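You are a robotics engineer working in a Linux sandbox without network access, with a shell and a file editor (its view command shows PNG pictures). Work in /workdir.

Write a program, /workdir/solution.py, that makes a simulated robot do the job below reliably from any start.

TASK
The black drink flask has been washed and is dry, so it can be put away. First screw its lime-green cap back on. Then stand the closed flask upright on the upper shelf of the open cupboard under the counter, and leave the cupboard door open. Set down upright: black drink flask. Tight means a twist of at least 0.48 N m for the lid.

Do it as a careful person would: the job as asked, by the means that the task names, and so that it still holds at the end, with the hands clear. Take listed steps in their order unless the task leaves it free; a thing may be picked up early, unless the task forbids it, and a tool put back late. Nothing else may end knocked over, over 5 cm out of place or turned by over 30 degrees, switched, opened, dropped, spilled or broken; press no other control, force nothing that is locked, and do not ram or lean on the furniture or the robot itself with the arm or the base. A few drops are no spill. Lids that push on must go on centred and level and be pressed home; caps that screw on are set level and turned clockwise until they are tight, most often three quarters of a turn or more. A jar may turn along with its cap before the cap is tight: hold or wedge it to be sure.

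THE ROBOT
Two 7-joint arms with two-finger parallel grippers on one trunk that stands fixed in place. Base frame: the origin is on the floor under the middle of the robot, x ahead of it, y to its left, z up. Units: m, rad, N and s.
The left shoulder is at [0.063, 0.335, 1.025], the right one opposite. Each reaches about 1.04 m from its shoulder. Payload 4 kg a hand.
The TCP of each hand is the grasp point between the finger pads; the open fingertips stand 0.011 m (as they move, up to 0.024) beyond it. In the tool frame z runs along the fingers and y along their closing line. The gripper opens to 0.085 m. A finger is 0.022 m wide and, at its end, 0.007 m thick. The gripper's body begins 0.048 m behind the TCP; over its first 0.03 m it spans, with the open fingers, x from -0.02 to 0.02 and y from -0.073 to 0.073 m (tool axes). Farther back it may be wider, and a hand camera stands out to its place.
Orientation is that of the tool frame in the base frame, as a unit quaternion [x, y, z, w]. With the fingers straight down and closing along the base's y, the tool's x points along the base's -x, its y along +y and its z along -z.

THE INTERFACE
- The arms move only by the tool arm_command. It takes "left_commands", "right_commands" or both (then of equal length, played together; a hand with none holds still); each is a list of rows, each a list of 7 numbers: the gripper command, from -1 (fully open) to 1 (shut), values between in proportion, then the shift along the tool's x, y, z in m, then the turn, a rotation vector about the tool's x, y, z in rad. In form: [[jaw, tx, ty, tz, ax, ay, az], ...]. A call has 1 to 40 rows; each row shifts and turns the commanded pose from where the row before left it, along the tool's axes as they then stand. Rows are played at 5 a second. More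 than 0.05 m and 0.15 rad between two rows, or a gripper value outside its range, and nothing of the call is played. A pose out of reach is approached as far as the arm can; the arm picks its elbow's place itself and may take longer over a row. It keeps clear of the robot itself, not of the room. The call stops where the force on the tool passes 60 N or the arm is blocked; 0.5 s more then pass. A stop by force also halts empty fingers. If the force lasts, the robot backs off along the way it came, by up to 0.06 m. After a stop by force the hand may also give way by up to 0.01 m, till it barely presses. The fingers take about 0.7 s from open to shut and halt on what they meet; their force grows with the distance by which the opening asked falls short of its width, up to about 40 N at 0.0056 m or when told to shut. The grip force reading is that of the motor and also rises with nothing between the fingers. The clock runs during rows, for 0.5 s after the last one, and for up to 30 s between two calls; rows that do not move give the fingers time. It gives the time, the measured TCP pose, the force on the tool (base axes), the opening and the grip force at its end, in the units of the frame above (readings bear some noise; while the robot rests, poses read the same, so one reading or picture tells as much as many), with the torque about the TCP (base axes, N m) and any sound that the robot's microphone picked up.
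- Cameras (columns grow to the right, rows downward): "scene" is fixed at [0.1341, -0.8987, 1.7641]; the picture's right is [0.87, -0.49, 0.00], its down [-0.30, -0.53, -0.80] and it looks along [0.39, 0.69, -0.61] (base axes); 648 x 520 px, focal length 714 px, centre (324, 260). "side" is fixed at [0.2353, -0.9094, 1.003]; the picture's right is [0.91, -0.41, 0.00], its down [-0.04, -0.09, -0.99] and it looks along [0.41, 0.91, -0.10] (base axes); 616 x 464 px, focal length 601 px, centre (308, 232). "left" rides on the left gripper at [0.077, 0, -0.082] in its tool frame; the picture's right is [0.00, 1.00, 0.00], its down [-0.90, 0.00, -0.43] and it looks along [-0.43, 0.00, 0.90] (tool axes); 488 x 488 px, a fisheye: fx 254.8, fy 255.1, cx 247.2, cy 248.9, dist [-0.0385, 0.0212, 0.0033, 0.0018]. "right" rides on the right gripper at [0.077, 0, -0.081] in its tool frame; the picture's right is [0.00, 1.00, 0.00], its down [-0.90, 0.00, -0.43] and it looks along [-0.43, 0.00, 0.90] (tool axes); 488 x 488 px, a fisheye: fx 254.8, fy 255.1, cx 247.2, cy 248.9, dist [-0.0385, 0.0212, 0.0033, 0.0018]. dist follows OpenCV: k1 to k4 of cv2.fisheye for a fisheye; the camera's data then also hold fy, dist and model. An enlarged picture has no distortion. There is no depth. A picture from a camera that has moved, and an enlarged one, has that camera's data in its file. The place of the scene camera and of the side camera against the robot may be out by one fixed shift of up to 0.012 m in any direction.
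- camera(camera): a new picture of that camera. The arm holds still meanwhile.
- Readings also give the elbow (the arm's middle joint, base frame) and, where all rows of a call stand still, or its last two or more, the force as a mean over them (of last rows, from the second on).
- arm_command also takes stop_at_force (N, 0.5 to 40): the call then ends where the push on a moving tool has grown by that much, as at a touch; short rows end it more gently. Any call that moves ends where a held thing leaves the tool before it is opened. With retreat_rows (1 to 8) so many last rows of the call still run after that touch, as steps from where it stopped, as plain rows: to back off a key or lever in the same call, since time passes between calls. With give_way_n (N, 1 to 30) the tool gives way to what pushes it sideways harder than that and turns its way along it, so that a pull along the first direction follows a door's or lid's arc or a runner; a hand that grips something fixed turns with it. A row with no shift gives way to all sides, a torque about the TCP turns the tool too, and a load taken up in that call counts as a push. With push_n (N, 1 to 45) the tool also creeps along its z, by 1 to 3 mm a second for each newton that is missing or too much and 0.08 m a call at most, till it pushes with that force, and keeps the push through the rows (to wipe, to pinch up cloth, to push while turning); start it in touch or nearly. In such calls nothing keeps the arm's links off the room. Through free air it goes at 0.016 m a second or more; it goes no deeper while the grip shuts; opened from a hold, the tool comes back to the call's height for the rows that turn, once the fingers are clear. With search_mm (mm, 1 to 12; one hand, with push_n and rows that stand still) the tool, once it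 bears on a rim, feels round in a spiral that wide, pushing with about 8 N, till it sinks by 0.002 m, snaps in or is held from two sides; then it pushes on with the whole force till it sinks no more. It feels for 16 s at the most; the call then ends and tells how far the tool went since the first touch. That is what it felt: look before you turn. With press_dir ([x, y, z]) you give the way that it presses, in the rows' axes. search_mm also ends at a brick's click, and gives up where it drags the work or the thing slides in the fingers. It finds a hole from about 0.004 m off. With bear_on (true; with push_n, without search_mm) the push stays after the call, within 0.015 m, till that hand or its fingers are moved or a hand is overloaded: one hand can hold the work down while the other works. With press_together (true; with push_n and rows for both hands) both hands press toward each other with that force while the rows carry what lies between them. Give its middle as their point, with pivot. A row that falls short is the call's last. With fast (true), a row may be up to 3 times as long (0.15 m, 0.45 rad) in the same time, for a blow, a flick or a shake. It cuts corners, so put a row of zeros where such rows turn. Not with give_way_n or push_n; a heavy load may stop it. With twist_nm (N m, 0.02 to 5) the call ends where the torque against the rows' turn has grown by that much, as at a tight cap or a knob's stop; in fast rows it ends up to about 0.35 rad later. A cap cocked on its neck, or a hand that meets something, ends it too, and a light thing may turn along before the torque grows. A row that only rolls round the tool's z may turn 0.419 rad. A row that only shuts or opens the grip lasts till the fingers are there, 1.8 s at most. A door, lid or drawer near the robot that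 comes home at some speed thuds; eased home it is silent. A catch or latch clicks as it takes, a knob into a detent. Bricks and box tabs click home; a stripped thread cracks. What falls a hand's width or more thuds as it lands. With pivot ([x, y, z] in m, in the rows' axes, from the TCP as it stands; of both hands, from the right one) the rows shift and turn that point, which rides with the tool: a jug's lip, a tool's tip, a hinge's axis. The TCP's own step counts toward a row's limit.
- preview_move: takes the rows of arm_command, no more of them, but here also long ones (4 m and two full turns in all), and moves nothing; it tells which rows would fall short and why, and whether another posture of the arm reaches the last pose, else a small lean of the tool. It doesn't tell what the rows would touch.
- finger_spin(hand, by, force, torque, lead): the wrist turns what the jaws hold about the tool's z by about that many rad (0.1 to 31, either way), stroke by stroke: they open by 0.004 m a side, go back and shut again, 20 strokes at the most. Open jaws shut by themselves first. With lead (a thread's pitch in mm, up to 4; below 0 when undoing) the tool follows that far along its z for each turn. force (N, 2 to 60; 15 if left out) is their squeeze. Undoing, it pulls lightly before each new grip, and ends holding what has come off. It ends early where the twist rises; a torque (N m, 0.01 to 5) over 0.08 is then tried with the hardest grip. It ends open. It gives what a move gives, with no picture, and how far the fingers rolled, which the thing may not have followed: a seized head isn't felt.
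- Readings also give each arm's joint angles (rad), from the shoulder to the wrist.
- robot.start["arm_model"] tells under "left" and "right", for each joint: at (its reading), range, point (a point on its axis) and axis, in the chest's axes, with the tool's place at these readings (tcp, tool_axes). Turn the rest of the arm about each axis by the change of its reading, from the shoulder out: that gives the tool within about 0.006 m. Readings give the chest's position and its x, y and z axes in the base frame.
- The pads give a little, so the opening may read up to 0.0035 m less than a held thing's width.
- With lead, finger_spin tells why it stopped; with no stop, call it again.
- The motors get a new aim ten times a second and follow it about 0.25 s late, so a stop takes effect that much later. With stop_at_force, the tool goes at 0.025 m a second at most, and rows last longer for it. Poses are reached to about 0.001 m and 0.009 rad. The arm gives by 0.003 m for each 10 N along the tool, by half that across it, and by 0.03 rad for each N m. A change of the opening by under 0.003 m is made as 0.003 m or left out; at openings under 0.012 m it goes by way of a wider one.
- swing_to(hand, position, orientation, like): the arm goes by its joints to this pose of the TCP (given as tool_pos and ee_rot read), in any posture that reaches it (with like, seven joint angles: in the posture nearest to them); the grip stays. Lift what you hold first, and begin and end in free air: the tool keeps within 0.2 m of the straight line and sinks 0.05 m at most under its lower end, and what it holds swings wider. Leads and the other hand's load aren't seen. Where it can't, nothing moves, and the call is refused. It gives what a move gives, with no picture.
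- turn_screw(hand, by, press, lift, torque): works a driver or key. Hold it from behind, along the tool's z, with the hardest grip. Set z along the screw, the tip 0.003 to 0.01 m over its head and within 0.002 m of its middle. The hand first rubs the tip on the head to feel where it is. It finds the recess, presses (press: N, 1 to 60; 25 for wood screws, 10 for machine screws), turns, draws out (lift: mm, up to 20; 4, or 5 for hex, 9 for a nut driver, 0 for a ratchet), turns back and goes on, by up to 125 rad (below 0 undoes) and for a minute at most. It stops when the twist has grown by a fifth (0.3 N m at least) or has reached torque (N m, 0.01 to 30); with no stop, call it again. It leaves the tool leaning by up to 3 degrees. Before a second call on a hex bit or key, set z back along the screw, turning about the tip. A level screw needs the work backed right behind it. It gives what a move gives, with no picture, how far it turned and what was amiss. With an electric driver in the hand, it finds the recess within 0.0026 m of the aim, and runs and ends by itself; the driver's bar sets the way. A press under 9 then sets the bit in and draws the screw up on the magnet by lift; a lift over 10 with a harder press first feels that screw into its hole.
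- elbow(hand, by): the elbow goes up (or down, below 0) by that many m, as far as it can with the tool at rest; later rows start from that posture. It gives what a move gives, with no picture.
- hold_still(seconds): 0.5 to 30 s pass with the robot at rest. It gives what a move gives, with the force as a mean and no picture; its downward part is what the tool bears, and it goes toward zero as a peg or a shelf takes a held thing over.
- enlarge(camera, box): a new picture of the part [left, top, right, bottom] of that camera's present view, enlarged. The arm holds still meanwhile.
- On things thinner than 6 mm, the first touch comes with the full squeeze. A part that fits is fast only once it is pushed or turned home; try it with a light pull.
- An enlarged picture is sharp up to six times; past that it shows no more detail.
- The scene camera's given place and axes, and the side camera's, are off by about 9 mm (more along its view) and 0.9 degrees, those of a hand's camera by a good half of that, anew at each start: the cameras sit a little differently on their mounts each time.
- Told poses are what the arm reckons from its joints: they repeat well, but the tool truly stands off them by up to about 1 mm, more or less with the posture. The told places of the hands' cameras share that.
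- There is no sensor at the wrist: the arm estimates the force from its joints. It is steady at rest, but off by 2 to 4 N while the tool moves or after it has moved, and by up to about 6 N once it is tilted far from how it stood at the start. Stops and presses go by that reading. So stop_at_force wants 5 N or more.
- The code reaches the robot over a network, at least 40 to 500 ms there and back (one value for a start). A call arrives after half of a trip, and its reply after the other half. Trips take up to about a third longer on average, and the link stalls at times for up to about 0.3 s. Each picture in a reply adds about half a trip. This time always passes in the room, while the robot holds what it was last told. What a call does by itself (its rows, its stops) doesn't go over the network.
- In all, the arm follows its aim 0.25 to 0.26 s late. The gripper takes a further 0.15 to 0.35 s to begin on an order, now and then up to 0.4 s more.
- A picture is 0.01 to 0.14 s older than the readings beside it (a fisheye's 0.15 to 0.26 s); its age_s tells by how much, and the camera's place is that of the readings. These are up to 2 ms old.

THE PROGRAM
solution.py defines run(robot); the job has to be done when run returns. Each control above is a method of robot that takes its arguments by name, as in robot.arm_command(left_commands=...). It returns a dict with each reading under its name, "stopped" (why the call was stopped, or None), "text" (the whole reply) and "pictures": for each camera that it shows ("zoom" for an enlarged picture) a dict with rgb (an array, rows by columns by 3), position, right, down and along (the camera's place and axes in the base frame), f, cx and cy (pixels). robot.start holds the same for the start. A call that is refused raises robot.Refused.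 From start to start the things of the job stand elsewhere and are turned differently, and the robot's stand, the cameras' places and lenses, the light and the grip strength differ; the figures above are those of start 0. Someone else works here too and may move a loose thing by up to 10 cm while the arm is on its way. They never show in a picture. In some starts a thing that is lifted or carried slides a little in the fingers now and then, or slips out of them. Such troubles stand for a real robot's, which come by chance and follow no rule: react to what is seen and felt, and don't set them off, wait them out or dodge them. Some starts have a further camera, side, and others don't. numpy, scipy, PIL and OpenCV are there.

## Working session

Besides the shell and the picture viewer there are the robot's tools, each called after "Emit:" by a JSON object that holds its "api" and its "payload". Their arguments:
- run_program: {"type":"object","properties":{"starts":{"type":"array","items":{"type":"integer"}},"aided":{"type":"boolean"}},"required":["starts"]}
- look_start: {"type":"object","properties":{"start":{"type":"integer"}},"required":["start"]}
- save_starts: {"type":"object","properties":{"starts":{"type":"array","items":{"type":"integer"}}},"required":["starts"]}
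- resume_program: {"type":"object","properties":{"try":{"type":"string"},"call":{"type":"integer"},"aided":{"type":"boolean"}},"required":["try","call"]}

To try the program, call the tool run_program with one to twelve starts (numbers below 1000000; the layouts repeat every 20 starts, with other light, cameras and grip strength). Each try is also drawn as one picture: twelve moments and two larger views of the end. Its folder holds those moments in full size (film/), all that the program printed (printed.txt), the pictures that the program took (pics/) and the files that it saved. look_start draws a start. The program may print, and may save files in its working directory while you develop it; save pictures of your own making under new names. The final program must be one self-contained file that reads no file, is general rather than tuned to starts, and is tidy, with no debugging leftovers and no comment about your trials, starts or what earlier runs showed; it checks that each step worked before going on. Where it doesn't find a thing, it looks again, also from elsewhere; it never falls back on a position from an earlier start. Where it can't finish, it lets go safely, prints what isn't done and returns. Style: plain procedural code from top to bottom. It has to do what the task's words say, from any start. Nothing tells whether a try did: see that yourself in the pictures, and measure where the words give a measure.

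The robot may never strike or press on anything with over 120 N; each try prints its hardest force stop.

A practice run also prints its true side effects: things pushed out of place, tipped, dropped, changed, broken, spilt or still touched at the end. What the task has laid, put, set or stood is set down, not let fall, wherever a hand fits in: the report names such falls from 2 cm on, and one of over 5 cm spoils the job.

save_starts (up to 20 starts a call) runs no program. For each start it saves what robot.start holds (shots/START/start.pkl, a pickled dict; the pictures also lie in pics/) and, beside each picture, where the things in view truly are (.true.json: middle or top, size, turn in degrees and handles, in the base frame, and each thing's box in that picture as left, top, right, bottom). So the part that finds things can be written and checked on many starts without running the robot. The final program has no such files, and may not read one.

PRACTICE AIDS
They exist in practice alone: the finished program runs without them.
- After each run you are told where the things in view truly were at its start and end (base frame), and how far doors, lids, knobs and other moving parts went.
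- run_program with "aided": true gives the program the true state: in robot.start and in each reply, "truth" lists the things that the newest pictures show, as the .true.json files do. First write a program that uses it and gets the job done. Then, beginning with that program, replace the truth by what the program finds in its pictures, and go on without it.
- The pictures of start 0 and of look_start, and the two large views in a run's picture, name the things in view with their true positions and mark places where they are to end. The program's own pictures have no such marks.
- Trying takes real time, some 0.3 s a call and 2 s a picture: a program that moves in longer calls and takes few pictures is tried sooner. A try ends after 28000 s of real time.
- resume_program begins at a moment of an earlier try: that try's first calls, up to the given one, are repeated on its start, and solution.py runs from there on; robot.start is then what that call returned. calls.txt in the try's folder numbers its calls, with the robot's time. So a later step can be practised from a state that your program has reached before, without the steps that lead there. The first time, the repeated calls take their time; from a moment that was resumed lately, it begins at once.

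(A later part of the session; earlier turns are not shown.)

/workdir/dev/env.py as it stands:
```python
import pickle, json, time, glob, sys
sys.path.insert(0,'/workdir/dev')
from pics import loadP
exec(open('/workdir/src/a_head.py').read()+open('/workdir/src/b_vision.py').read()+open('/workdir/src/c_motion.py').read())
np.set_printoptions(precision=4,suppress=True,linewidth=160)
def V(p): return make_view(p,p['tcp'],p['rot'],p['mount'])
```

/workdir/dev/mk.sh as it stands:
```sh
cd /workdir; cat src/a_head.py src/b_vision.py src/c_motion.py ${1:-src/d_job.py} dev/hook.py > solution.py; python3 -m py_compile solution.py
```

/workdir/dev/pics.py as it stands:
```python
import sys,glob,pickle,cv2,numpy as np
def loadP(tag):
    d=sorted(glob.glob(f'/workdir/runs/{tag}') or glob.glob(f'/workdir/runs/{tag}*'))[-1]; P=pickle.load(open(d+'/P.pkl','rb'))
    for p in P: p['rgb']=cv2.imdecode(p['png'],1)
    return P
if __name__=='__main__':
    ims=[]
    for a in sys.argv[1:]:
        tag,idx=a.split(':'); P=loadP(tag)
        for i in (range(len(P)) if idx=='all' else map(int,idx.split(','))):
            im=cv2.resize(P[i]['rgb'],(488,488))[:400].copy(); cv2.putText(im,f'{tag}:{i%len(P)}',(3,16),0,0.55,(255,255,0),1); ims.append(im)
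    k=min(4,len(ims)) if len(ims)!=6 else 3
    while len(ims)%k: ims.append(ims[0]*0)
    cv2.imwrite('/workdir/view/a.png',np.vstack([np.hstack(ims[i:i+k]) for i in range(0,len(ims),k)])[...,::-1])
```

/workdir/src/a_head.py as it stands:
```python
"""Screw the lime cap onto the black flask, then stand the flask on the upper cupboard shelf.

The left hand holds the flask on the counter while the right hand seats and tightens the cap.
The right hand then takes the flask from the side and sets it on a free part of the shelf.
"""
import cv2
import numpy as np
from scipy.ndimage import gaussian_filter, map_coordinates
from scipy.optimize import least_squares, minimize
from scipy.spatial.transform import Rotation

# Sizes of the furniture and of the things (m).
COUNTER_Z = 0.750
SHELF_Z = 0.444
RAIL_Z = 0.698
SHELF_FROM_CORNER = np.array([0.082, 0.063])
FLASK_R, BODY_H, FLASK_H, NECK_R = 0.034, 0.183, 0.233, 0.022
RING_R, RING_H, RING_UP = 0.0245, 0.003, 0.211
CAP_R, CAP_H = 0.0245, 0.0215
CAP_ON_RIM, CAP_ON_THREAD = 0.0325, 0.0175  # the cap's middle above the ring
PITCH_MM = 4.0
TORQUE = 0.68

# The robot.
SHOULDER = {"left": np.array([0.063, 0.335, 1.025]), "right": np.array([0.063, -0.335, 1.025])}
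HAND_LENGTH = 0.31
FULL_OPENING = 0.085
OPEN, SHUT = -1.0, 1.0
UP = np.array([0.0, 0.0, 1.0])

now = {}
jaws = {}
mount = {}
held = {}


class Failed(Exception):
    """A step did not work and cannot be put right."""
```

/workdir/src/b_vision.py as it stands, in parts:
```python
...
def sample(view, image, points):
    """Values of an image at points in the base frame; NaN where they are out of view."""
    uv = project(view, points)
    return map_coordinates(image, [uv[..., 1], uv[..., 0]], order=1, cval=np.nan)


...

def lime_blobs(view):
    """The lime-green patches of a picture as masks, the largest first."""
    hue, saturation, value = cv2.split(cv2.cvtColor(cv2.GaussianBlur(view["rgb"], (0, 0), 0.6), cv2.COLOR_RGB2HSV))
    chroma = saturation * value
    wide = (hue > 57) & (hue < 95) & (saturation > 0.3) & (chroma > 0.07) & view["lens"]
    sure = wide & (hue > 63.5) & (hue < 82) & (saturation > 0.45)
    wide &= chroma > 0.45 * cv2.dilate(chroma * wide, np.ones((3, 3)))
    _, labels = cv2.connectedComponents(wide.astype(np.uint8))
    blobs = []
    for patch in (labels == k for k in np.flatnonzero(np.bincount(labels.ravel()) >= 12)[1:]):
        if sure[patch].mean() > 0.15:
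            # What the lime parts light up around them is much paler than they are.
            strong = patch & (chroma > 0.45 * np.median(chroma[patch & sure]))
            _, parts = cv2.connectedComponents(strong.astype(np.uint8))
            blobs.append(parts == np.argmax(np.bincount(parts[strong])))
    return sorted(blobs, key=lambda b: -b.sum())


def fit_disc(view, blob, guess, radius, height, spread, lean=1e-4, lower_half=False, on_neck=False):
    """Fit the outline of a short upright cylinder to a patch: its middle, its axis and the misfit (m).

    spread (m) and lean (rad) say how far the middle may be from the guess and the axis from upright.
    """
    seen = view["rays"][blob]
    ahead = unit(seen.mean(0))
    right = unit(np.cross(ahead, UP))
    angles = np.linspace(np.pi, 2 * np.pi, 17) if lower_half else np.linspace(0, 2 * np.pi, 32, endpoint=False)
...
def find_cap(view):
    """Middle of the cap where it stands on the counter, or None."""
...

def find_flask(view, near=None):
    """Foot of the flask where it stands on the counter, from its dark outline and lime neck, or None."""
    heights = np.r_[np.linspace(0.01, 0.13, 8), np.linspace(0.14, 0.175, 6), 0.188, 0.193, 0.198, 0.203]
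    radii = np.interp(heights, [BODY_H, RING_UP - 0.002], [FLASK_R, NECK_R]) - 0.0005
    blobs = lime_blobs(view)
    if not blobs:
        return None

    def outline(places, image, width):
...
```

```bash
cd /workdir; grep '#' $(ls -d runs/*_start1 | tail -1)/log.txt | cut -c1-170; tail -3 $(ls -d runs/*_start1 | tail -1)/log.txt | cut -c1-300
```

```text
   # corner [0.5955, -0.398]
   # take left 0 [0.66, 0.1543, 0.75]
   # take left 1 [0.6594, 0.1536, 0.75]
   # take left 2 [0.6591, 0.1528, 0.75]
   # take left 3 [0.6587, 0.1525, 0.75]
   # cap [0.7333, -0.0485, 0.7608] spot [0.6805, 0.0865, 0.75]
   # slide left [0.1113, -0.2032, 0.2218]
   # slide left [-0.1848, 0.0919, 0.6204]
   # slide left [0.047, -0.053, 0.4377]
   # cap [0.7318, -0.0495, 0.7608]
   # cap [0.7308, -0.05, 0.7608]
   # cap [0.7301, -0.0503, 0.7608]
   # cap in hand (array([ 1.5, -0.5, 13.7]), array([-0.02, -0.01,  1.  ]))
   # cap in hand (array([ 1.6, -0. , 14.4]), array([-0.02, -0.  ,  1.  ]))
   # miss [-2.1948, -0.8111] [-1.7336, -0.7594, 43.9929] 3
   # cap in hand (array([ 1.2, -0.3, 14.1]), array([-0.02, -0.  ,  1.  ]))
   # miss [-0.3536, 0.1896] [0.1714, 0.1349, 39.6808] 3
   # above seat 0.0002
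   # cap on [0.681, 0.0855, 0.962] (array([ 0.0004, -0.0012,  0.0183]), array([-0.01, -0.01,  1.  ]))
   # slide left [0.3327, -0.5724, 0.4748]
   # slide left [0.5275, -0.495, 0.6643]
   # slide left [0.2404, -0.6608, 0.2648]
   # slide left [0.3698, -0.4712, 0.5397]
   # slide left [0.3586, -0.4831, 0.6831]
   # slide left [0.3632, -0.4823, 0.4586]
   # cap on [0.6855, -0.2218, 0.962] (array([ 0.0001, -0.0009,  0.0183]), array([-0.01, -0.01,  1.  ]))
   # {'fingers rolled': 4.328, 'strokes': 3} the twist at the wrist rose to the torque asked for
   # {'fingers rolled': 0.017, 'strokes': 2} the twist at the wrist rose to the torque asked for
   # cap on [0.6848, -0.2199, 0.9618] (array([-0.0007,  0.0013,  0.0151]), array([-0.  , -0.02,  1.  ]))
   # spot [0.7405, -0.231, 0.444] -19.3913
   # take right 0 [0.6859, -0.2169, 0.75]
   # take right 1 [0.6861, -0.2174, 0.75]
   # take right 2 [0.686, -0.217, 0.75]
   # take right 3 None
   # take right 0 [0.6867, -0.2178, 0.75]
   # take right 1 [0.6859, -0.2173, 0.75]
   # take right 2 [0.6865, -0.2172, 0.75]
   # take right 3 None
   # take right 0 [0.6867, -0.2176, 0.75]
   # take right 1 [0.686, -0.2173, 0.75]
   # take right 2 [0.6861, -0.2172, 0.75]
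   # take right 3 None
   # take right 0 [0.6864, -0.2175, 0.75]
   # take right 1 [0.686, -0.2174, 0.75]
   # take right 2 [0.6866, -0.2176, 0.75]
   # take right 3 None
   # take right 0 [0.6869, -0.218, 0.75]
   # take right 1 [0.6859, -0.2171, 0.75]
   # take right 2 [0.6865, -0.2173, 0.75]
   # take right 3 None
189 arm_c r t=260.2 p=[0.5704, -0.1637, 0.8802] w=0.0848 g=0.0 F=[2.5, 4.5, 3.1] T=[0.22, 0.37, -0.9] q=[0.98, 1.16, 0.09, 2.03, -1.36, -1.5, -0.05]  
190 hold_ r t=261.3 p=[0.5707, -0.1641, 0.8799] w=0.0848 g=0.1 F=[2.3, 4.6, 3.1] T=[0.23, 0.38, -0.9] q=[0.98, 1.16, 0.09, 2.02, -1.37, -1.5, -0.05]  
191 camera right pic55
```

```bash
cd /workdir; cat > /tmp/a.py <<'E'
exec(open('/workdir/dev/env.py').read())
P=loadP('013_start1'); ims=[]
for i in (-3,-2,-1):
    v=V(P[i]); im=P[i]['rgb'].copy(); g=np.array([0.686,-0.217,0.961]); print(v['position']-g)
    for b in lime_blobs(v)[:4]:
        print(i,b.sum(),fit_disc(v,b,g,RING_R,RING_H,0.05,lower_half=True,on_neck=True))
        c,_=cv2.findContours(b.astype(np.uint8),cv2.RETR_EXTERNAL,cv2.CHAIN_APPROX_NONE); cv2.drawContours(im,c,-1,(255,0,255),1)
    ims.append(im)
ims.append(P[35]['rgb'])
cv2.imwrite('/workdir/view/a.png',np.hstack(ims)[:400,:,::-1])
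E
python3 /tmp/a.py
```

```text
[-0.0864  0.0414 -0.0098]
-3 8803 (array([ 0.6845, -0.2165,  0.9676]), array([0., 0., 1.]), np.float64(0.00011700839254778223))
-3 1032 (array([ 0.6865, -0.2173,  0.9619]), array([0., 0., 1.]), np.float64(0.00020667881703959943))
[-0.0639  0.0302 -0.01  ]
-2 13639 (array([ 0.6848, -0.2166,  0.9677]), array([-0., -0.,  1.]), np.float64(0.00024457903386353077))
[-0.1823  0.0846 -0.0094]
-1 1940 (array([ 0.6864, -0.217 ,  0.967 ]), array([0., 0., 1.]), np.float64(0.00017315792080576457))
```

View /workdir/view/a.png

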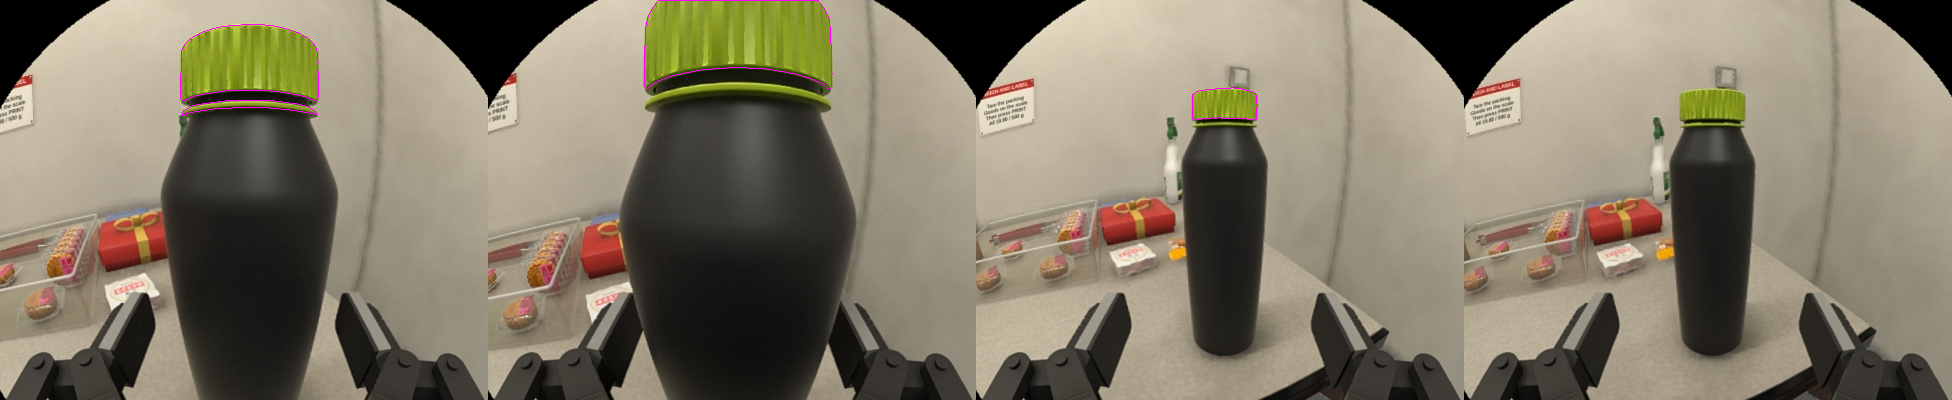

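```bash
cd /workdir; cat > /tmp/a.py <<'E'
exec(open('/workdir/dev/env.py').read())
def stats(v):
    hue, saturation, value = cv2.split(cv2.cvtColor(cv2.GaussianBlur(v["rgb"], (0, 0), 0.6), cv2.COLOR_RGB2HSV))
    chroma=saturation*value
    wide = (hue > 55) & (hue < 95) & (saturation > 0.3) & (chroma > 0.07) & v["lens"]
    wide &= chroma > 0.45 * cv2.dilate(chroma * wide, np.ones((3, 3)))
    n,l=cv2.connectedComponents(wide.astype(np.uint8)); o=[]
    for k in range(1,n):
        m=l==k
        if m.sum()>=25 and np.median(saturation[m])>0.4: o.append('%d:h%.0f/%.0f s%.2f'%(m.sum(),*np.percentile(hue[m],[50,85]),np.median(saturation[m])))
    return o
P=loadP('013_start1')
for i in (-3,-2,-1,7,20): print(i,stats(V(P[i])))
for s in (13,2,3,4,5):
    P=loadP(f'006_start{s}')
    for i in (2,3,7): print(s,i,stats(V(P[i])))
E
python3 /tmp/a.py
```

```text
-3 ['9134:h73/74 s0.74', '1312:h72/74 s0.71']
-2 ['17055:h74/75 s0.71']
-1 ['2416:h73/74 s0.77']
7 ['1597:h72/72 s0.73']
20 ['8064:h73/75 s0.74', '1543:h72/73 s0.74']
13 2 ['535:h69/73 s0.74', '78:h73/77 s0.48']
13 3 ['132:h73/74 s0.52', '217:h71/72 s0.71']
13 7 ['1367:h72/73 s0.68', '497:h71/72 s0.73']
2 2 ['594:h71/71 s0.65', '85:h57/61 s0.55', '68:h68/72 s0.44', '135:h71/74 s0.55']
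2 3 ['174:h71/73 s0.58', '290:h70/72 s0.72']
2 7 ['1537:h71/72 s0.68']
3 2 ['608:h67/72 s0.62', '64:h60/62 s0.41']
3 3 ['254:h70/72 s0.70', '242:h73/74 s0.59']
3 7 ['1482:h71/72 s0.67']
4 2 ['620:h71/72 s0.77', '33:h56/57 s0.59']
4 3 ['250:h71/73 s0.73', '281:h74/75 s0.59']
4 7 ['1523:h72/74 s0.67']
5 2 ['464:h70/71 s0.75', '28:h58/59 s0.54', '75:h71/75 s0.47']
5 3 ['164:h73/74 s0.55', '267:h71/72 s0.75']
5 7 ['1576:h72/73 s0.70', '606:h71/72 s0.75']
```

```bash
cd /workdir; python3 - <<'E'
s=open('src/b_vision.py').read()
a=s.index('def lime_blobs'); b=s.index('def fit_disc')
s=s[:a]+'''def patches(mask):
    _, labels = cv2.connectedComponents(mask.astype(np.uint8))
    return [labels == k for k in np.flatnonzero(np.bincount(labels.ravel()) >= 12) if k > 0]


def lime_blobs(view):
    """The lime-green patches of a picture as masks, the largest first."""
    hue, saturation, value = cv2.split(cv2.cvtColor(cv2.GaussianBlur(view["rgb"], (0, 0), 0.6), cv2.COLOR_RGB2HSV))
    chroma = saturation * value
    wide = (hue > 57) & (hue < 95) & (saturation > 0.3) & (chroma > 0.07) & view["lens"]
    sure = wide & (hue > 63.5) & (hue < 82) & (saturation > 0.45)
    wide &= chroma > 0.45 * cv2.dilate(chroma * wide, np.ones((3, 3)))
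    blobs = []
    for patch in patches(wide):
        if sure[patch].mean() > 0.15:
            # What the lime parts light up around them is much paler than they are.
            blobs += patches(patch & (chroma > 0.45 * np.median(chroma[patch & sure])))
    return sorted(blobs, key=lambda blob: -blob.sum())


'''+s[b:]
open('src/b_vision.py','w').write(s)
E
sh dev/mk.sh
cat > dev/tr.sh <<'E'
# usage: tr.sh RUNTAG [from-pattern] : trace lines and stops of a run
d=$(ls -d /workdir/runs/$1 2>/dev/null || ls -d /workdir/runs/$1* | tail -1)
grep -E '#|stopped|REFUSED' $d/log.txt | sed -E 's/ T=\[[^]]*\]//; s/ q=\[[^]]*\]//; s/; the commanded.*//; s/array//g; s/, /,/g; s/^ +//' | awk -v p="$2" 'p==""||$0~p{f=1} f' | cut -c1-${3:-200}
E
```

```text
(no output)
```

Emit:
{"api": "run_program", "payload": {"starts": [1]}}

```text
start 1: the program ran to its end; ended at 223 s after 145 calls; force stops 0; side effects: none; picture: runs/014_start1/film.png
truly, at the start (base frame, m): black drink bottle middle [0.659, 0.153, 0.866], turned 132.0 degrees
truly, at the end (base frame, m): black drink bottle middle [0.741, -0.23, 0.56], turned 120.0 degrees; top counter cupboard shelf top [0.939, 0.093, 0.444], turned -90.0 degrees; lid middle [0.741, -0.23, 0.669], turned 3.0 degrees; right counter cupboard door middle [0.423, -0.405, 0.434], turned to 105.0 degrees (shut 0.0, open 108.0); paper cup middle [0.805, -0.107, 0.5], turned -90.0 degrees; orange date cake pack middle [0.9, -0.24, 0.763], turned -10.0 degrees; red-label pastry middle [0.895, -0.145, 0.762], turned -78.0 degrees; yellow egg cake pack middle [0.9, -0.335, 0.763], turned -160.0 degrees
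truly, parts that move: right counter cupboard door turns from 0 (shut) to 108 (open) degrees: 105 at the start, 105 to 105 on the way, 105 at the end
```

```bash
cd /workdir; sh dev/tr.sh 014_start1 'fingers rolled'
```

```text
95 finge r t=132.2 p=[0.6866,-0.2205,0.9889] w=0.0727 g=0.0 F=[-1.0,0.9,0.6] {'by': 12,'force': 20,'torque': 0.68,'lead': 4.0} ['fingers rolled: 4.311','strokes: 3','stopped: the twist at the wrist ro
# {'fingers rolled': 4.311,'strokes': 3} the twist at the wrist rose to the torque asked for
96 finge r t=145.2 p=[0.6872,-0.2199,0.9892] w=0.0727 g=0.0 F=[-0.3,0.7,0.6] {'by': 12,'force': 20,'torque': 0.68,'lead': 4.0} ['fingers rolled: 0.017','strokes: 2','stopped: the twist at the wrist ro
# {'fingers rolled': 0.017,'strokes': 2} the twist at the wrist rose to the torque asked for
# cap on [0.6855,-0.2192,0.9615] (([-0.    , 0.002 , 0.0147]),([ 0.  ,-0.02, 1.  ]))
# spot [0.7414,-0.231,0.444] -19.3913
# take right 0 [0.6869,-0.2168,0.75]
# take right 1 [0.6864,-0.2167,0.75]
# take right 2 [0.6873,-0.2165,0.75]
# take right 3 [0.6868,-0.2167,0.75]
# slide right [-0.0132,-0.0203,-0.0931]
# slide right [0.0617,-0.6719,-0.0201]
# slide right [0.6184,-0.507,-0.3341]
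138 arm_c r t=214.9 p=[0.7456,-0.2304,0.5741] w=0.0664 g=36.2 F=[0.6,4.9,2.6] {'stop_at_force': 7} ["stopped in row 6 (right hand): the force on the tool changed by as much as was asked
# slide right [1.2395,-0.7367,-0.416]
# ring on the shelf [0.7491,-0.2305,0.6567]
```

View /workdir/runs/014_start1/film.png

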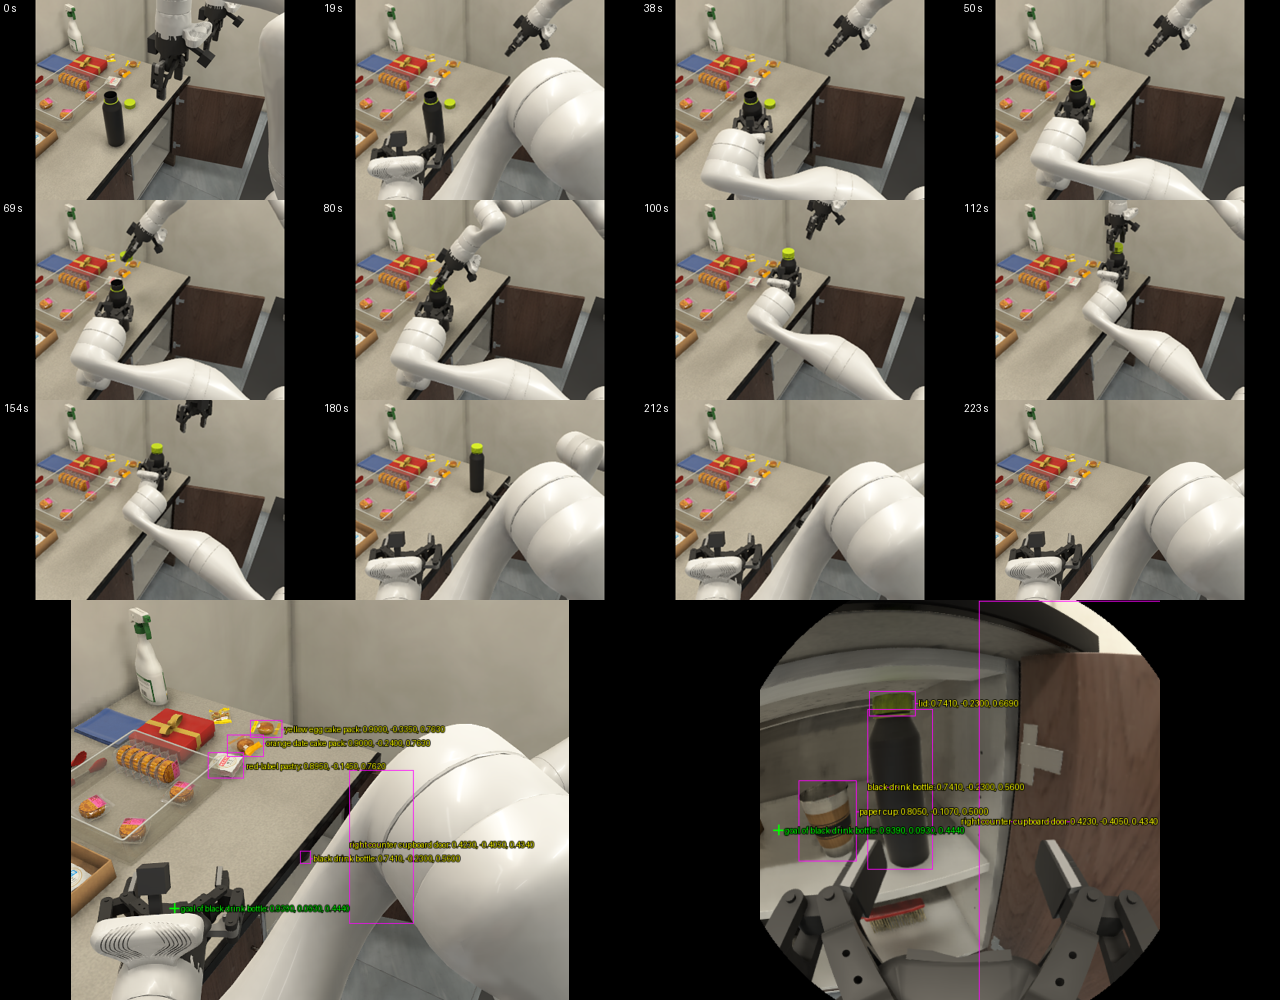

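Emit:
{"api": "run_program", "payload": {"starts": [3,4,5,13,7,8]}}

```text
start 3: the program ran to its end; ended at 276 s after 201 calls; force stops 0; side effects: none; picture: runs/015_start3/film.png
truly, at the start (base frame, m): black drink bottle middle [0.622, 0.244, 0.866], turned 104.0 degrees
truly, at the end (base frame, m): black drink bottle middle [0.741, -0.23, 0.56], turned 91.0 degrees; top counter cupboard shelf top [0.939, 0.093, 0.444], turned -90.0 degrees; lid middle [0.741, -0.23, 0.669], turned 1.0 degrees; right counter cupboard door middle [0.423, -0.405, 0.434], turned to 105.0 degrees (shut 0.0, open 108.0); paper cup middle [0.801, -0.107, 0.5], turned -90.0 degrees; orange date cake pack middle [0.9, -0.24, 0.763], turned -10.0 degrees; red-label pastry middle [0.895, -0.145, 0.762], turned -78.0 degrees; yellow egg cake pack middle [0.9, -0.335, 0.763], turned -160.0 degrees
truly, parts that move: right counter cupboard door turns from 0 (shut) to 108 (open) degrees: 105 at the start, 105 to 105 on the way, 105 at the end

start 4: the program ran to its end; ended at 253 s after 147 calls; force stops 0; side effects: flask is still touched; picture: runs/015_start4/film.png
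truly, at the start (base frame, m): black drink bottle middle [0.665, 0.287, 0.866], turned 139.0 degrees
truly, at the end (base frame, m): black drink bottle middle [0.677, 0.158, 0.867], turned 124.0 degrees; lid middle [0.677, 0.158, 0.994], turned 44.0 degrees; mooncake middle [0.92, 0.15, 0.766], turned -65.0 degrees; mooncake middle [0.912, 0.0, 0.766], turned -82.0 degrees; blue-label pastry middle [0.925, 0.319, 0.766], turned -95.0 degrees; clear display tub middle [0.993, 0.068, 0.787], turned -90.0 degrees; mooncake middle [0.975, -0.03, 0.784], turned -90.0 degrees; blue-label pastry middle [0.925, 0.422, 0.766], turned -89.0 degrees; mooncake middle [1.001, -0.03, 0.784], turned -90.0 degrees; red-label pastry middle [0.895, -0.145, 0.762], turned -78.0 degrees; mooncake middle [1.05, 0.14, 0.766], turned -105.0 degrees; mooncake middle [1.027, -0.03, 0.784], turned -90.0 degrees; blue-label pastry middle [1.033, 0.319, 0.766], turned -86.0 degrees; cardboard stock tray middle [0.98, 0.42, 0.775], turned -90.0 degrees; mooncake middle [1.053, -0.03, 0.784], turned -90.0 degrees
Not done: the cap is not to be seen on the counter

start 5: the program ran to its end; ended at 265 s after 175 calls; force stops 0; side effects: none; picture: runs/015_start5/film.png
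truly, at the start (base frame, m): black drink bottle middle [0.8, 0.257, 0.866], turned 41.0 degrees
truly, at the end (base frame, m): black drink bottle middle [0.786, -0.068, 0.56], turned 38.0 degrees; lid middle [0.786, -0.068, 0.669], turned 8.0 degrees; right counter cupboard door middle [0.473, -0.355, 0.434], turned to 105.0 degrees (shut 0.0, open 108.0); paper cup middle [0.889, 0.115, 0.5], turned -90.0 degrees; red-label pastry middle [0.945, -0.095, 0.762], turned -78.0 degrees; orange date cake pack middle [0.95, -0.19, 0.763], turned -10.0 degrees; mooncake middle [0.962, 0.05, 0.766], turned -82.0 degrees; mooncake middle [0.864, 0.248, 0.46], turned -90.0 degrees
truly, parts that move: right counter cupboard door turns from 0 (shut) to 108 (open) degrees: 105 at the start, 105 to 105 on the way, 105 at the end

start 13: the program ran to its end; ended at 327 s after 196 calls; force stops 0; side effects: none; picture: runs/015_start13/film.png
truly, at the start (base frame, m): black drink bottle middle [0.794, 0.216, 0.866], turned 95.0 degrees
truly, at the end (base frame, m): black drink bottle middle [0.792, -0.292, 0.56], turned 78.0 degrees; top counter cupboard shelf top [0.989, 0.043, 0.444], turned -90.0 degrees; lid middle [0.792, -0.292, 0.669], turned 0.0 degrees; right counter cupboard door middle [0.473, -0.455, 0.434], turned to 105.0 degrees (shut 0.0, open 108.0); paper cup middle [0.796, -0.157, 0.5], turned -90.0 degrees; orange date cake pack middle [0.95, -0.29, 0.763], turned -10.0 degrees; red-label pastry middle [0.945, -0.195, 0.762], turned -78.0 degrees; yellow egg cake pack middle [0.95, -0.385, 0.763], turned -160.0 degrees
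truly, parts that move: shop scale tare button slides from 0 (shut) to 2 (open) mm: -0 at the start, -0 to -0 on the way, -0 at the end; right counter cupboard door turns from 0 (shut) to 108 (open) degrees: 105 at the start, 105 to 105 on the way, 105 at the end

start 7: the program ran to its end; ended at 246 s after 148 calls; force stops 0; side effects: none; picture: runs/015_start7/film.png
truly, at the start (base frame, m): black drink bottle middle [0.721, 0.153, 0.866], turned 122.0 degrees; lid middle [0.73, -0.15, 0.761], turned -90.0 degrees
truly, at the end (base frame, m): black drink bottle middle [0.747, -0.344, 0.56], turned 85.0 degrees; top counter cupboard shelf top [0.939, -0.007, 0.444], turned -90.0 degrees; lid middle [0.747, -0.344, 0.669], turned -22.0 degrees; paper cup middle [0.728, -0.207, 0.5], turned -90.0 degrees; right counter cupboard door middle [0.423, -0.505, 0.434], turned to 105.0 degrees (shut 0.0, open 108.0); orange date cake pack middle [0.9, -0.34, 0.763], turned -10.0 degrees; red-label pastry middle [0.895, -0.245, 0.762], turned -78.0 degrees; yellow egg cake pack middle [0.9, -0.435, 0.763], turned -160.0 degrees
truly, parts that move: right counter cupboard door turns from 0 (shut) to 108 (open) degrees: 105 at the start, 105 to 105 on the way, 105 at the end

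start 8: the program ran to its end; ended at 238 s after 143 calls; force stops 0; side effects: none; picture: runs/015_start8/film.png
truly, at the start (base frame, m): black drink bottle middle [0.637, 0.005, 0.866], turned -57.0 degrees; top counter cupboard shelf top [0.939, 0.093, 0.444], turned -90.0 degrees
truly, at the end (base frame, m): black drink bottle middle [0.735, -0.114, 0.56], turned -75.0 degrees; top counter cupboard shelf top [0.939, 0.093, 0.444], turned -90.0 degrees; lid middle [0.735, -0.114, 0.67], turned 2.0 degrees; paper cup middle [0.839, -0.246, 0.5], turned -90.0 degrees; right counter cupboard door middle [0.423, -0.405, 0.434], turned to 105.0 degrees (shut 0.0, open 108.0); red-label pastry middle [0.895, -0.145, 0.762], turned -78.0 degrees; orange date cake pack middle [0.9, -0.24, 0.763], turned -10.0 degrees; mooncake middle [0.912, 0.0, 0.766], turned -82.0 degrees; mooncake middle [0.814, 0.198, 0.46], turned -90.0 degrees
truly, parts that move: right counter cupboard door turns from 0 (shut) to 108 (open) degrees: 105 at the start, 105 to 105 on the way, 105 at the end
```

```bash
cd /workdir; cat > dev/ev.py <<'E'
# notable events only
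import sys,re,glob,numpy as np
for d in sorted(sum([glob.glob(f'/workdir/runs/{t}') or glob.glob(f'/workdir/runs/{t}*') for t in sys.argv[1:]],[])):
    o=[]; n=0; takes=0; pic=''
    for l in open(d+'/log.txt'):
        m=re.match(r'(\d+) ',l)
        if m: n=int(m.group(1))
        m=re.search(r'pic(\d+)',l)
        if m: pic=m.group(1)
        s=l.strip(); t=f'{n}/p{pic}:'
        if s.startswith('# slide'):
            if 'None' in s: o.append(t+'slide '+s.split()[2][0]+' None')
            else:
                v=np.array(eval(s[s.index('['):]))
                if np.linalg.norm(v)>2: o.append(t+'slide '+s.split()[2][0]+str(np.round(v).astype(int).tolist()).replace(' ',''))
        elif s.startswith('# above seat'):
            if float(s.split()[-1])>0.003: o.append(t+'above %.1f'%(float(s.split()[-1])*1000))
        elif s.startswith('# cap in hand'):
            v=re.findall(r'-?\d+\.\d*',s)
            if not v: o.append(t+'cap gone')
            else:
                v=np.array(v[:6],float)
                if abs(v[0]-1.5)>2.5 or abs(v[2]-14)>2.5 or np.hypot(*v[3:5])>0.06: o.append(t+'cap '+str(v[[0,2,3,4]].tolist()).replace(' ',''))
        elif s.startswith('# {'): o.append('spin'+re.search(r'rolled\': (-?[\d.]+)',s).group(1)+('' if 'torque asked' in s else '('+s[s.index('}')+2:][:50]+')'))
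        elif s.startswith('#') and ('None' in s or s.startswith('# !')): o.append(t+re.sub(r'array|\s+(?=[\d\-\]])','',s[2:])[:90])
        elif 'REFUSED' in s: o.append(t+s[:150])
        elif 'stopped in' in s and 'as much as was asked' not in s: o.append(t+re.search(r'stopped in row \d+ \((.*?);',s).group(1)[:70])
    print(d.split('/')[-1],'|',' | '.join(o),'||',open(d+'/printed.txt').read().strip()[-200:])
E
python3 dev/ev.py 015
```

```text
015_start13 | 39/p12:slide l[-2,2,-12] | 117/p35:slide l[0,2,-2] | 120/p36:slide l[0,1,-2] | spin4.311 | spin0.017 | 185/p52:slide r[-2,1,-2] | 188/p53:slide r[-1,1,-2] | 191/p54:slide r[-1,0,-2] || 
015_start3 | 42/p13:slide l[-2,3,-10] | 107/p32:slide l[-2,4,-10] | spin4.311 | spin0.017 | 190/p54:slide r[6,-3,-13] | 193/p55:slide r[8,-3,-14] | 196/p56:slide r[8,-4,-13] || 
015_start4 | 39/p12:slide l[-2,4,-11] | 86/p25:right hand): the held thing left the tool | 122/p36:cap [1.3,13.6,-0.07,-0.03] | 128/p38:above 15.8 | 129/p38:above 15.7 || Not done: the cap is not to be seen on the counter
015_start5 | 36/p11:slide l[-2,1,-11] | spin4.311 | spin0.017 || 
015_start7 | spin4.73 | spin0.017 | 137/p38:slide r[-5,1,-8] | 140/p39:slide r[-3,1,-9] | 143/p40:slide r[-2,0,-8] || 
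015_start8 | spin4.416 | spin0.017 | 135/p37:slide r[5,-2,1] | 138/p38:slide r[4,-2,1] || 
```

```bash
cd /workdir; sh dev/tr.sh 015_start4 'left the tool' 150 | head -24; python3 dev/pics.py 015_start4:24,25,26,27,32,33,38,39
```

```text
86 arm_c r t=140.2 p=[0.6808,0.0531,1.0178] w=0.0 g=19.2 F=[-0.9,-0.1,-3.5]  ['head pan,tilt: [-0.021,0.672]','heard: thud','stopped in row 6 (right h
# cap on [0.6776,0.0821,0.9613]
# cap [0.663,0.0215,0.7608] spot [0.6783,0.1565,0.75]
# slide left [-0.2754,0.4666,0.0787]
# slide left [0.2723,0.1529,0.0874]
99 arm_c l t=161.6 p=[0.6789,0.1536,0.9003] w=0.0651 g=23.4 F=[-1.6,-1.9,0.8] {'stop_at_force': 7} ['head pan,tilt: [-0.021,0.672]',"stopped in row 11
# slide left [-0.208,0.3297,0.1622]
# cap [0.6635,0.0244,0.7608]
# cap [0.6633,0.0252,0.7608]
# cap [0.6634,0.0248,0.7608]
# cap in hand (([ 1.2,-0.1,13.1]),([-0.02,-0.01, 1.  ]))
# cap in hand (([ 1.3,-0.3,13.6]),([-0.07,-0.03, 1.  ]))
# miss [-0.9738,-0.2654] [-1.8231,-0.4257,45.9939] 3
# cap in hand (([ 1.1,-0.2,14.1]),([0.  ,0.01,1.  ]))
# miss [0.0679,0.0936] [-0.4658,0.0446,38.4934] 3
128 arm_c r t=205.6 p=[0.6718,0.1555,1.007] w=0.0493 g=22.9 F=[-0.9,1.3,-0.8] {'stop_at_force': 6} ['head pan,tilt: [-0.021,0.672]',"stopped in row 5 
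# above seat 0.0158
# above seat 0.0157
# cap on [0.6778,0.1574,0.9614] (([ 0.0002,-0.001 , 0.0355]),([-0.01, 0.09, 1.  ]))
```

View /workdir/view/a.png

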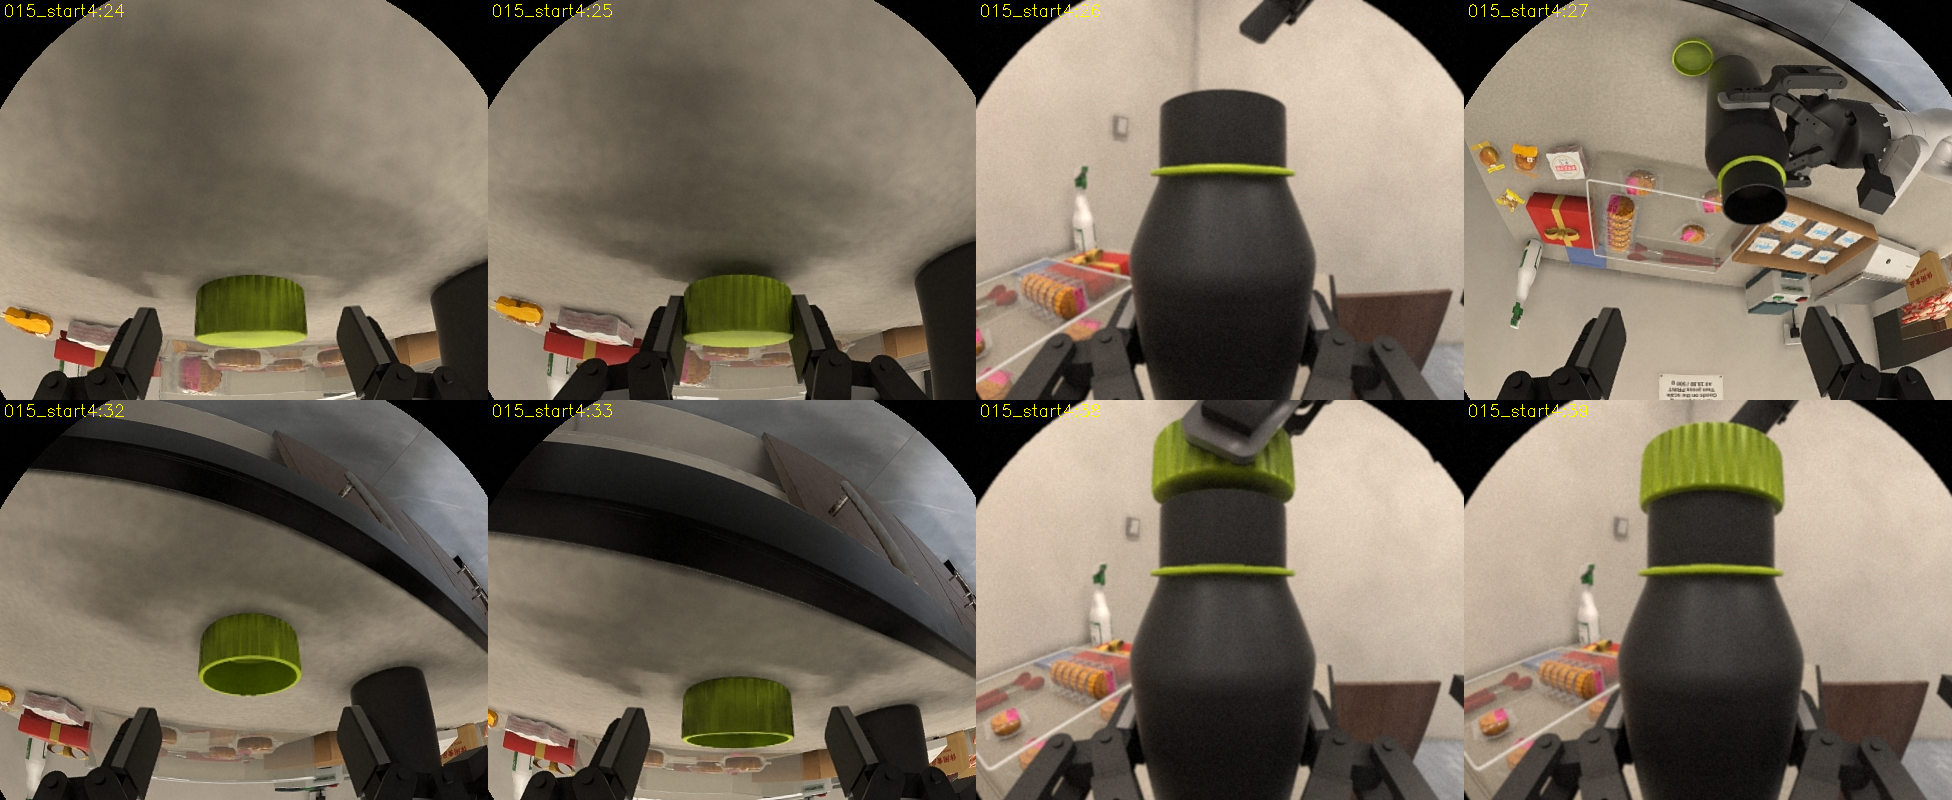

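```bash
cd /workdir; python3 - <<'E'
s=open('src/b_vision.py').read()
s=s.replace('def find_flask','''def hollowness(view, cap):
    """Near 0 for the cap's flat top; larger where a bright rim surrounds a dark inside."""
    away = np.arctan2(*(cap - view["position"])[1::-1]) + np.linspace(-1.7, 1.7, 15)
    spokes = np.c_[np.cos(away), np.sin(away), 0 * away]
    face = cap + CAP_H / 2 * UP + np.arange(0.015, 0.0246, 0.0005)[:, None, None] * spokes
    red, green, blue = (sample(view, view["rgb"][..., k], face) for k in range(3))
    lime = (red + green) / 2 - blue
    return 1 - np.median(lime[:12].min(0) / lime[12:].max(0))


def find_flask''',1)
open('src/b_vision.py','w').write(s)
E
cat > /tmp/a.py <<'E'
exec(open('/workdir/dev/env.py').read())
for tag in [f'015_start{s}' for s in (3,4,5,13,7,8)]+['006_start3']:
    P=loadP(tag); o=[]
    for i,p in enumerate(P):
        if p['hand']=='right' and i>1 and p['rot'][2,2]<-0.5 and p['now']['right_width']>0.08 or (tag[2]=='6' and i>len(P)-4):
            v=V(p); c=find_cap(v)
            if c is not None: o.append('%d(%.2f):%.2f'%(i,np.linalg.norm(c-v['position']),hollowness(v,c)))
    print(tag,*o)
E
python3 /tmp/a.py
```

```text
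015_start3 2(0.47):-0.08 9(0.47):-0.08 20(0.17):0.01 21(0.13):-0.02 22(0.11):-0.05
015_start4 2(0.47):-0.11 9(0.47):-0.11 22(0.17):0.00 23(0.13):0.01 24(0.12):-0.02 27(0.34):0.26 31(0.17):0.28 32(0.13):0.27 33(0.12):0.08
015_start5 2(0.54):-0.08 9(0.54):-0.08 21(0.19):-0.02 22(0.14):-0.03 23(0.13):-0.05
015_start13 2(0.51):-0.08 9(0.51):-0.08 22(0.17):0.00 23(0.13):-0.03 24(0.12):-0.05
015_start7 2(0.47):-0.09 9(0.47):-0.09 15(0.17):0.01 16(0.13):0.00 17(0.12):-0.01
015_start8 2(0.48):-0.12 9(0.48):-0.12 14(0.18):-0.01 15(0.14):-0.03 16(0.12):-0.05
006_start3 2(0.47):-0.07 14(0.19):0.01 15(0.12):-0.01 18(0.28):0.16 19(0.31):0.13 20(0.24):0.14
```

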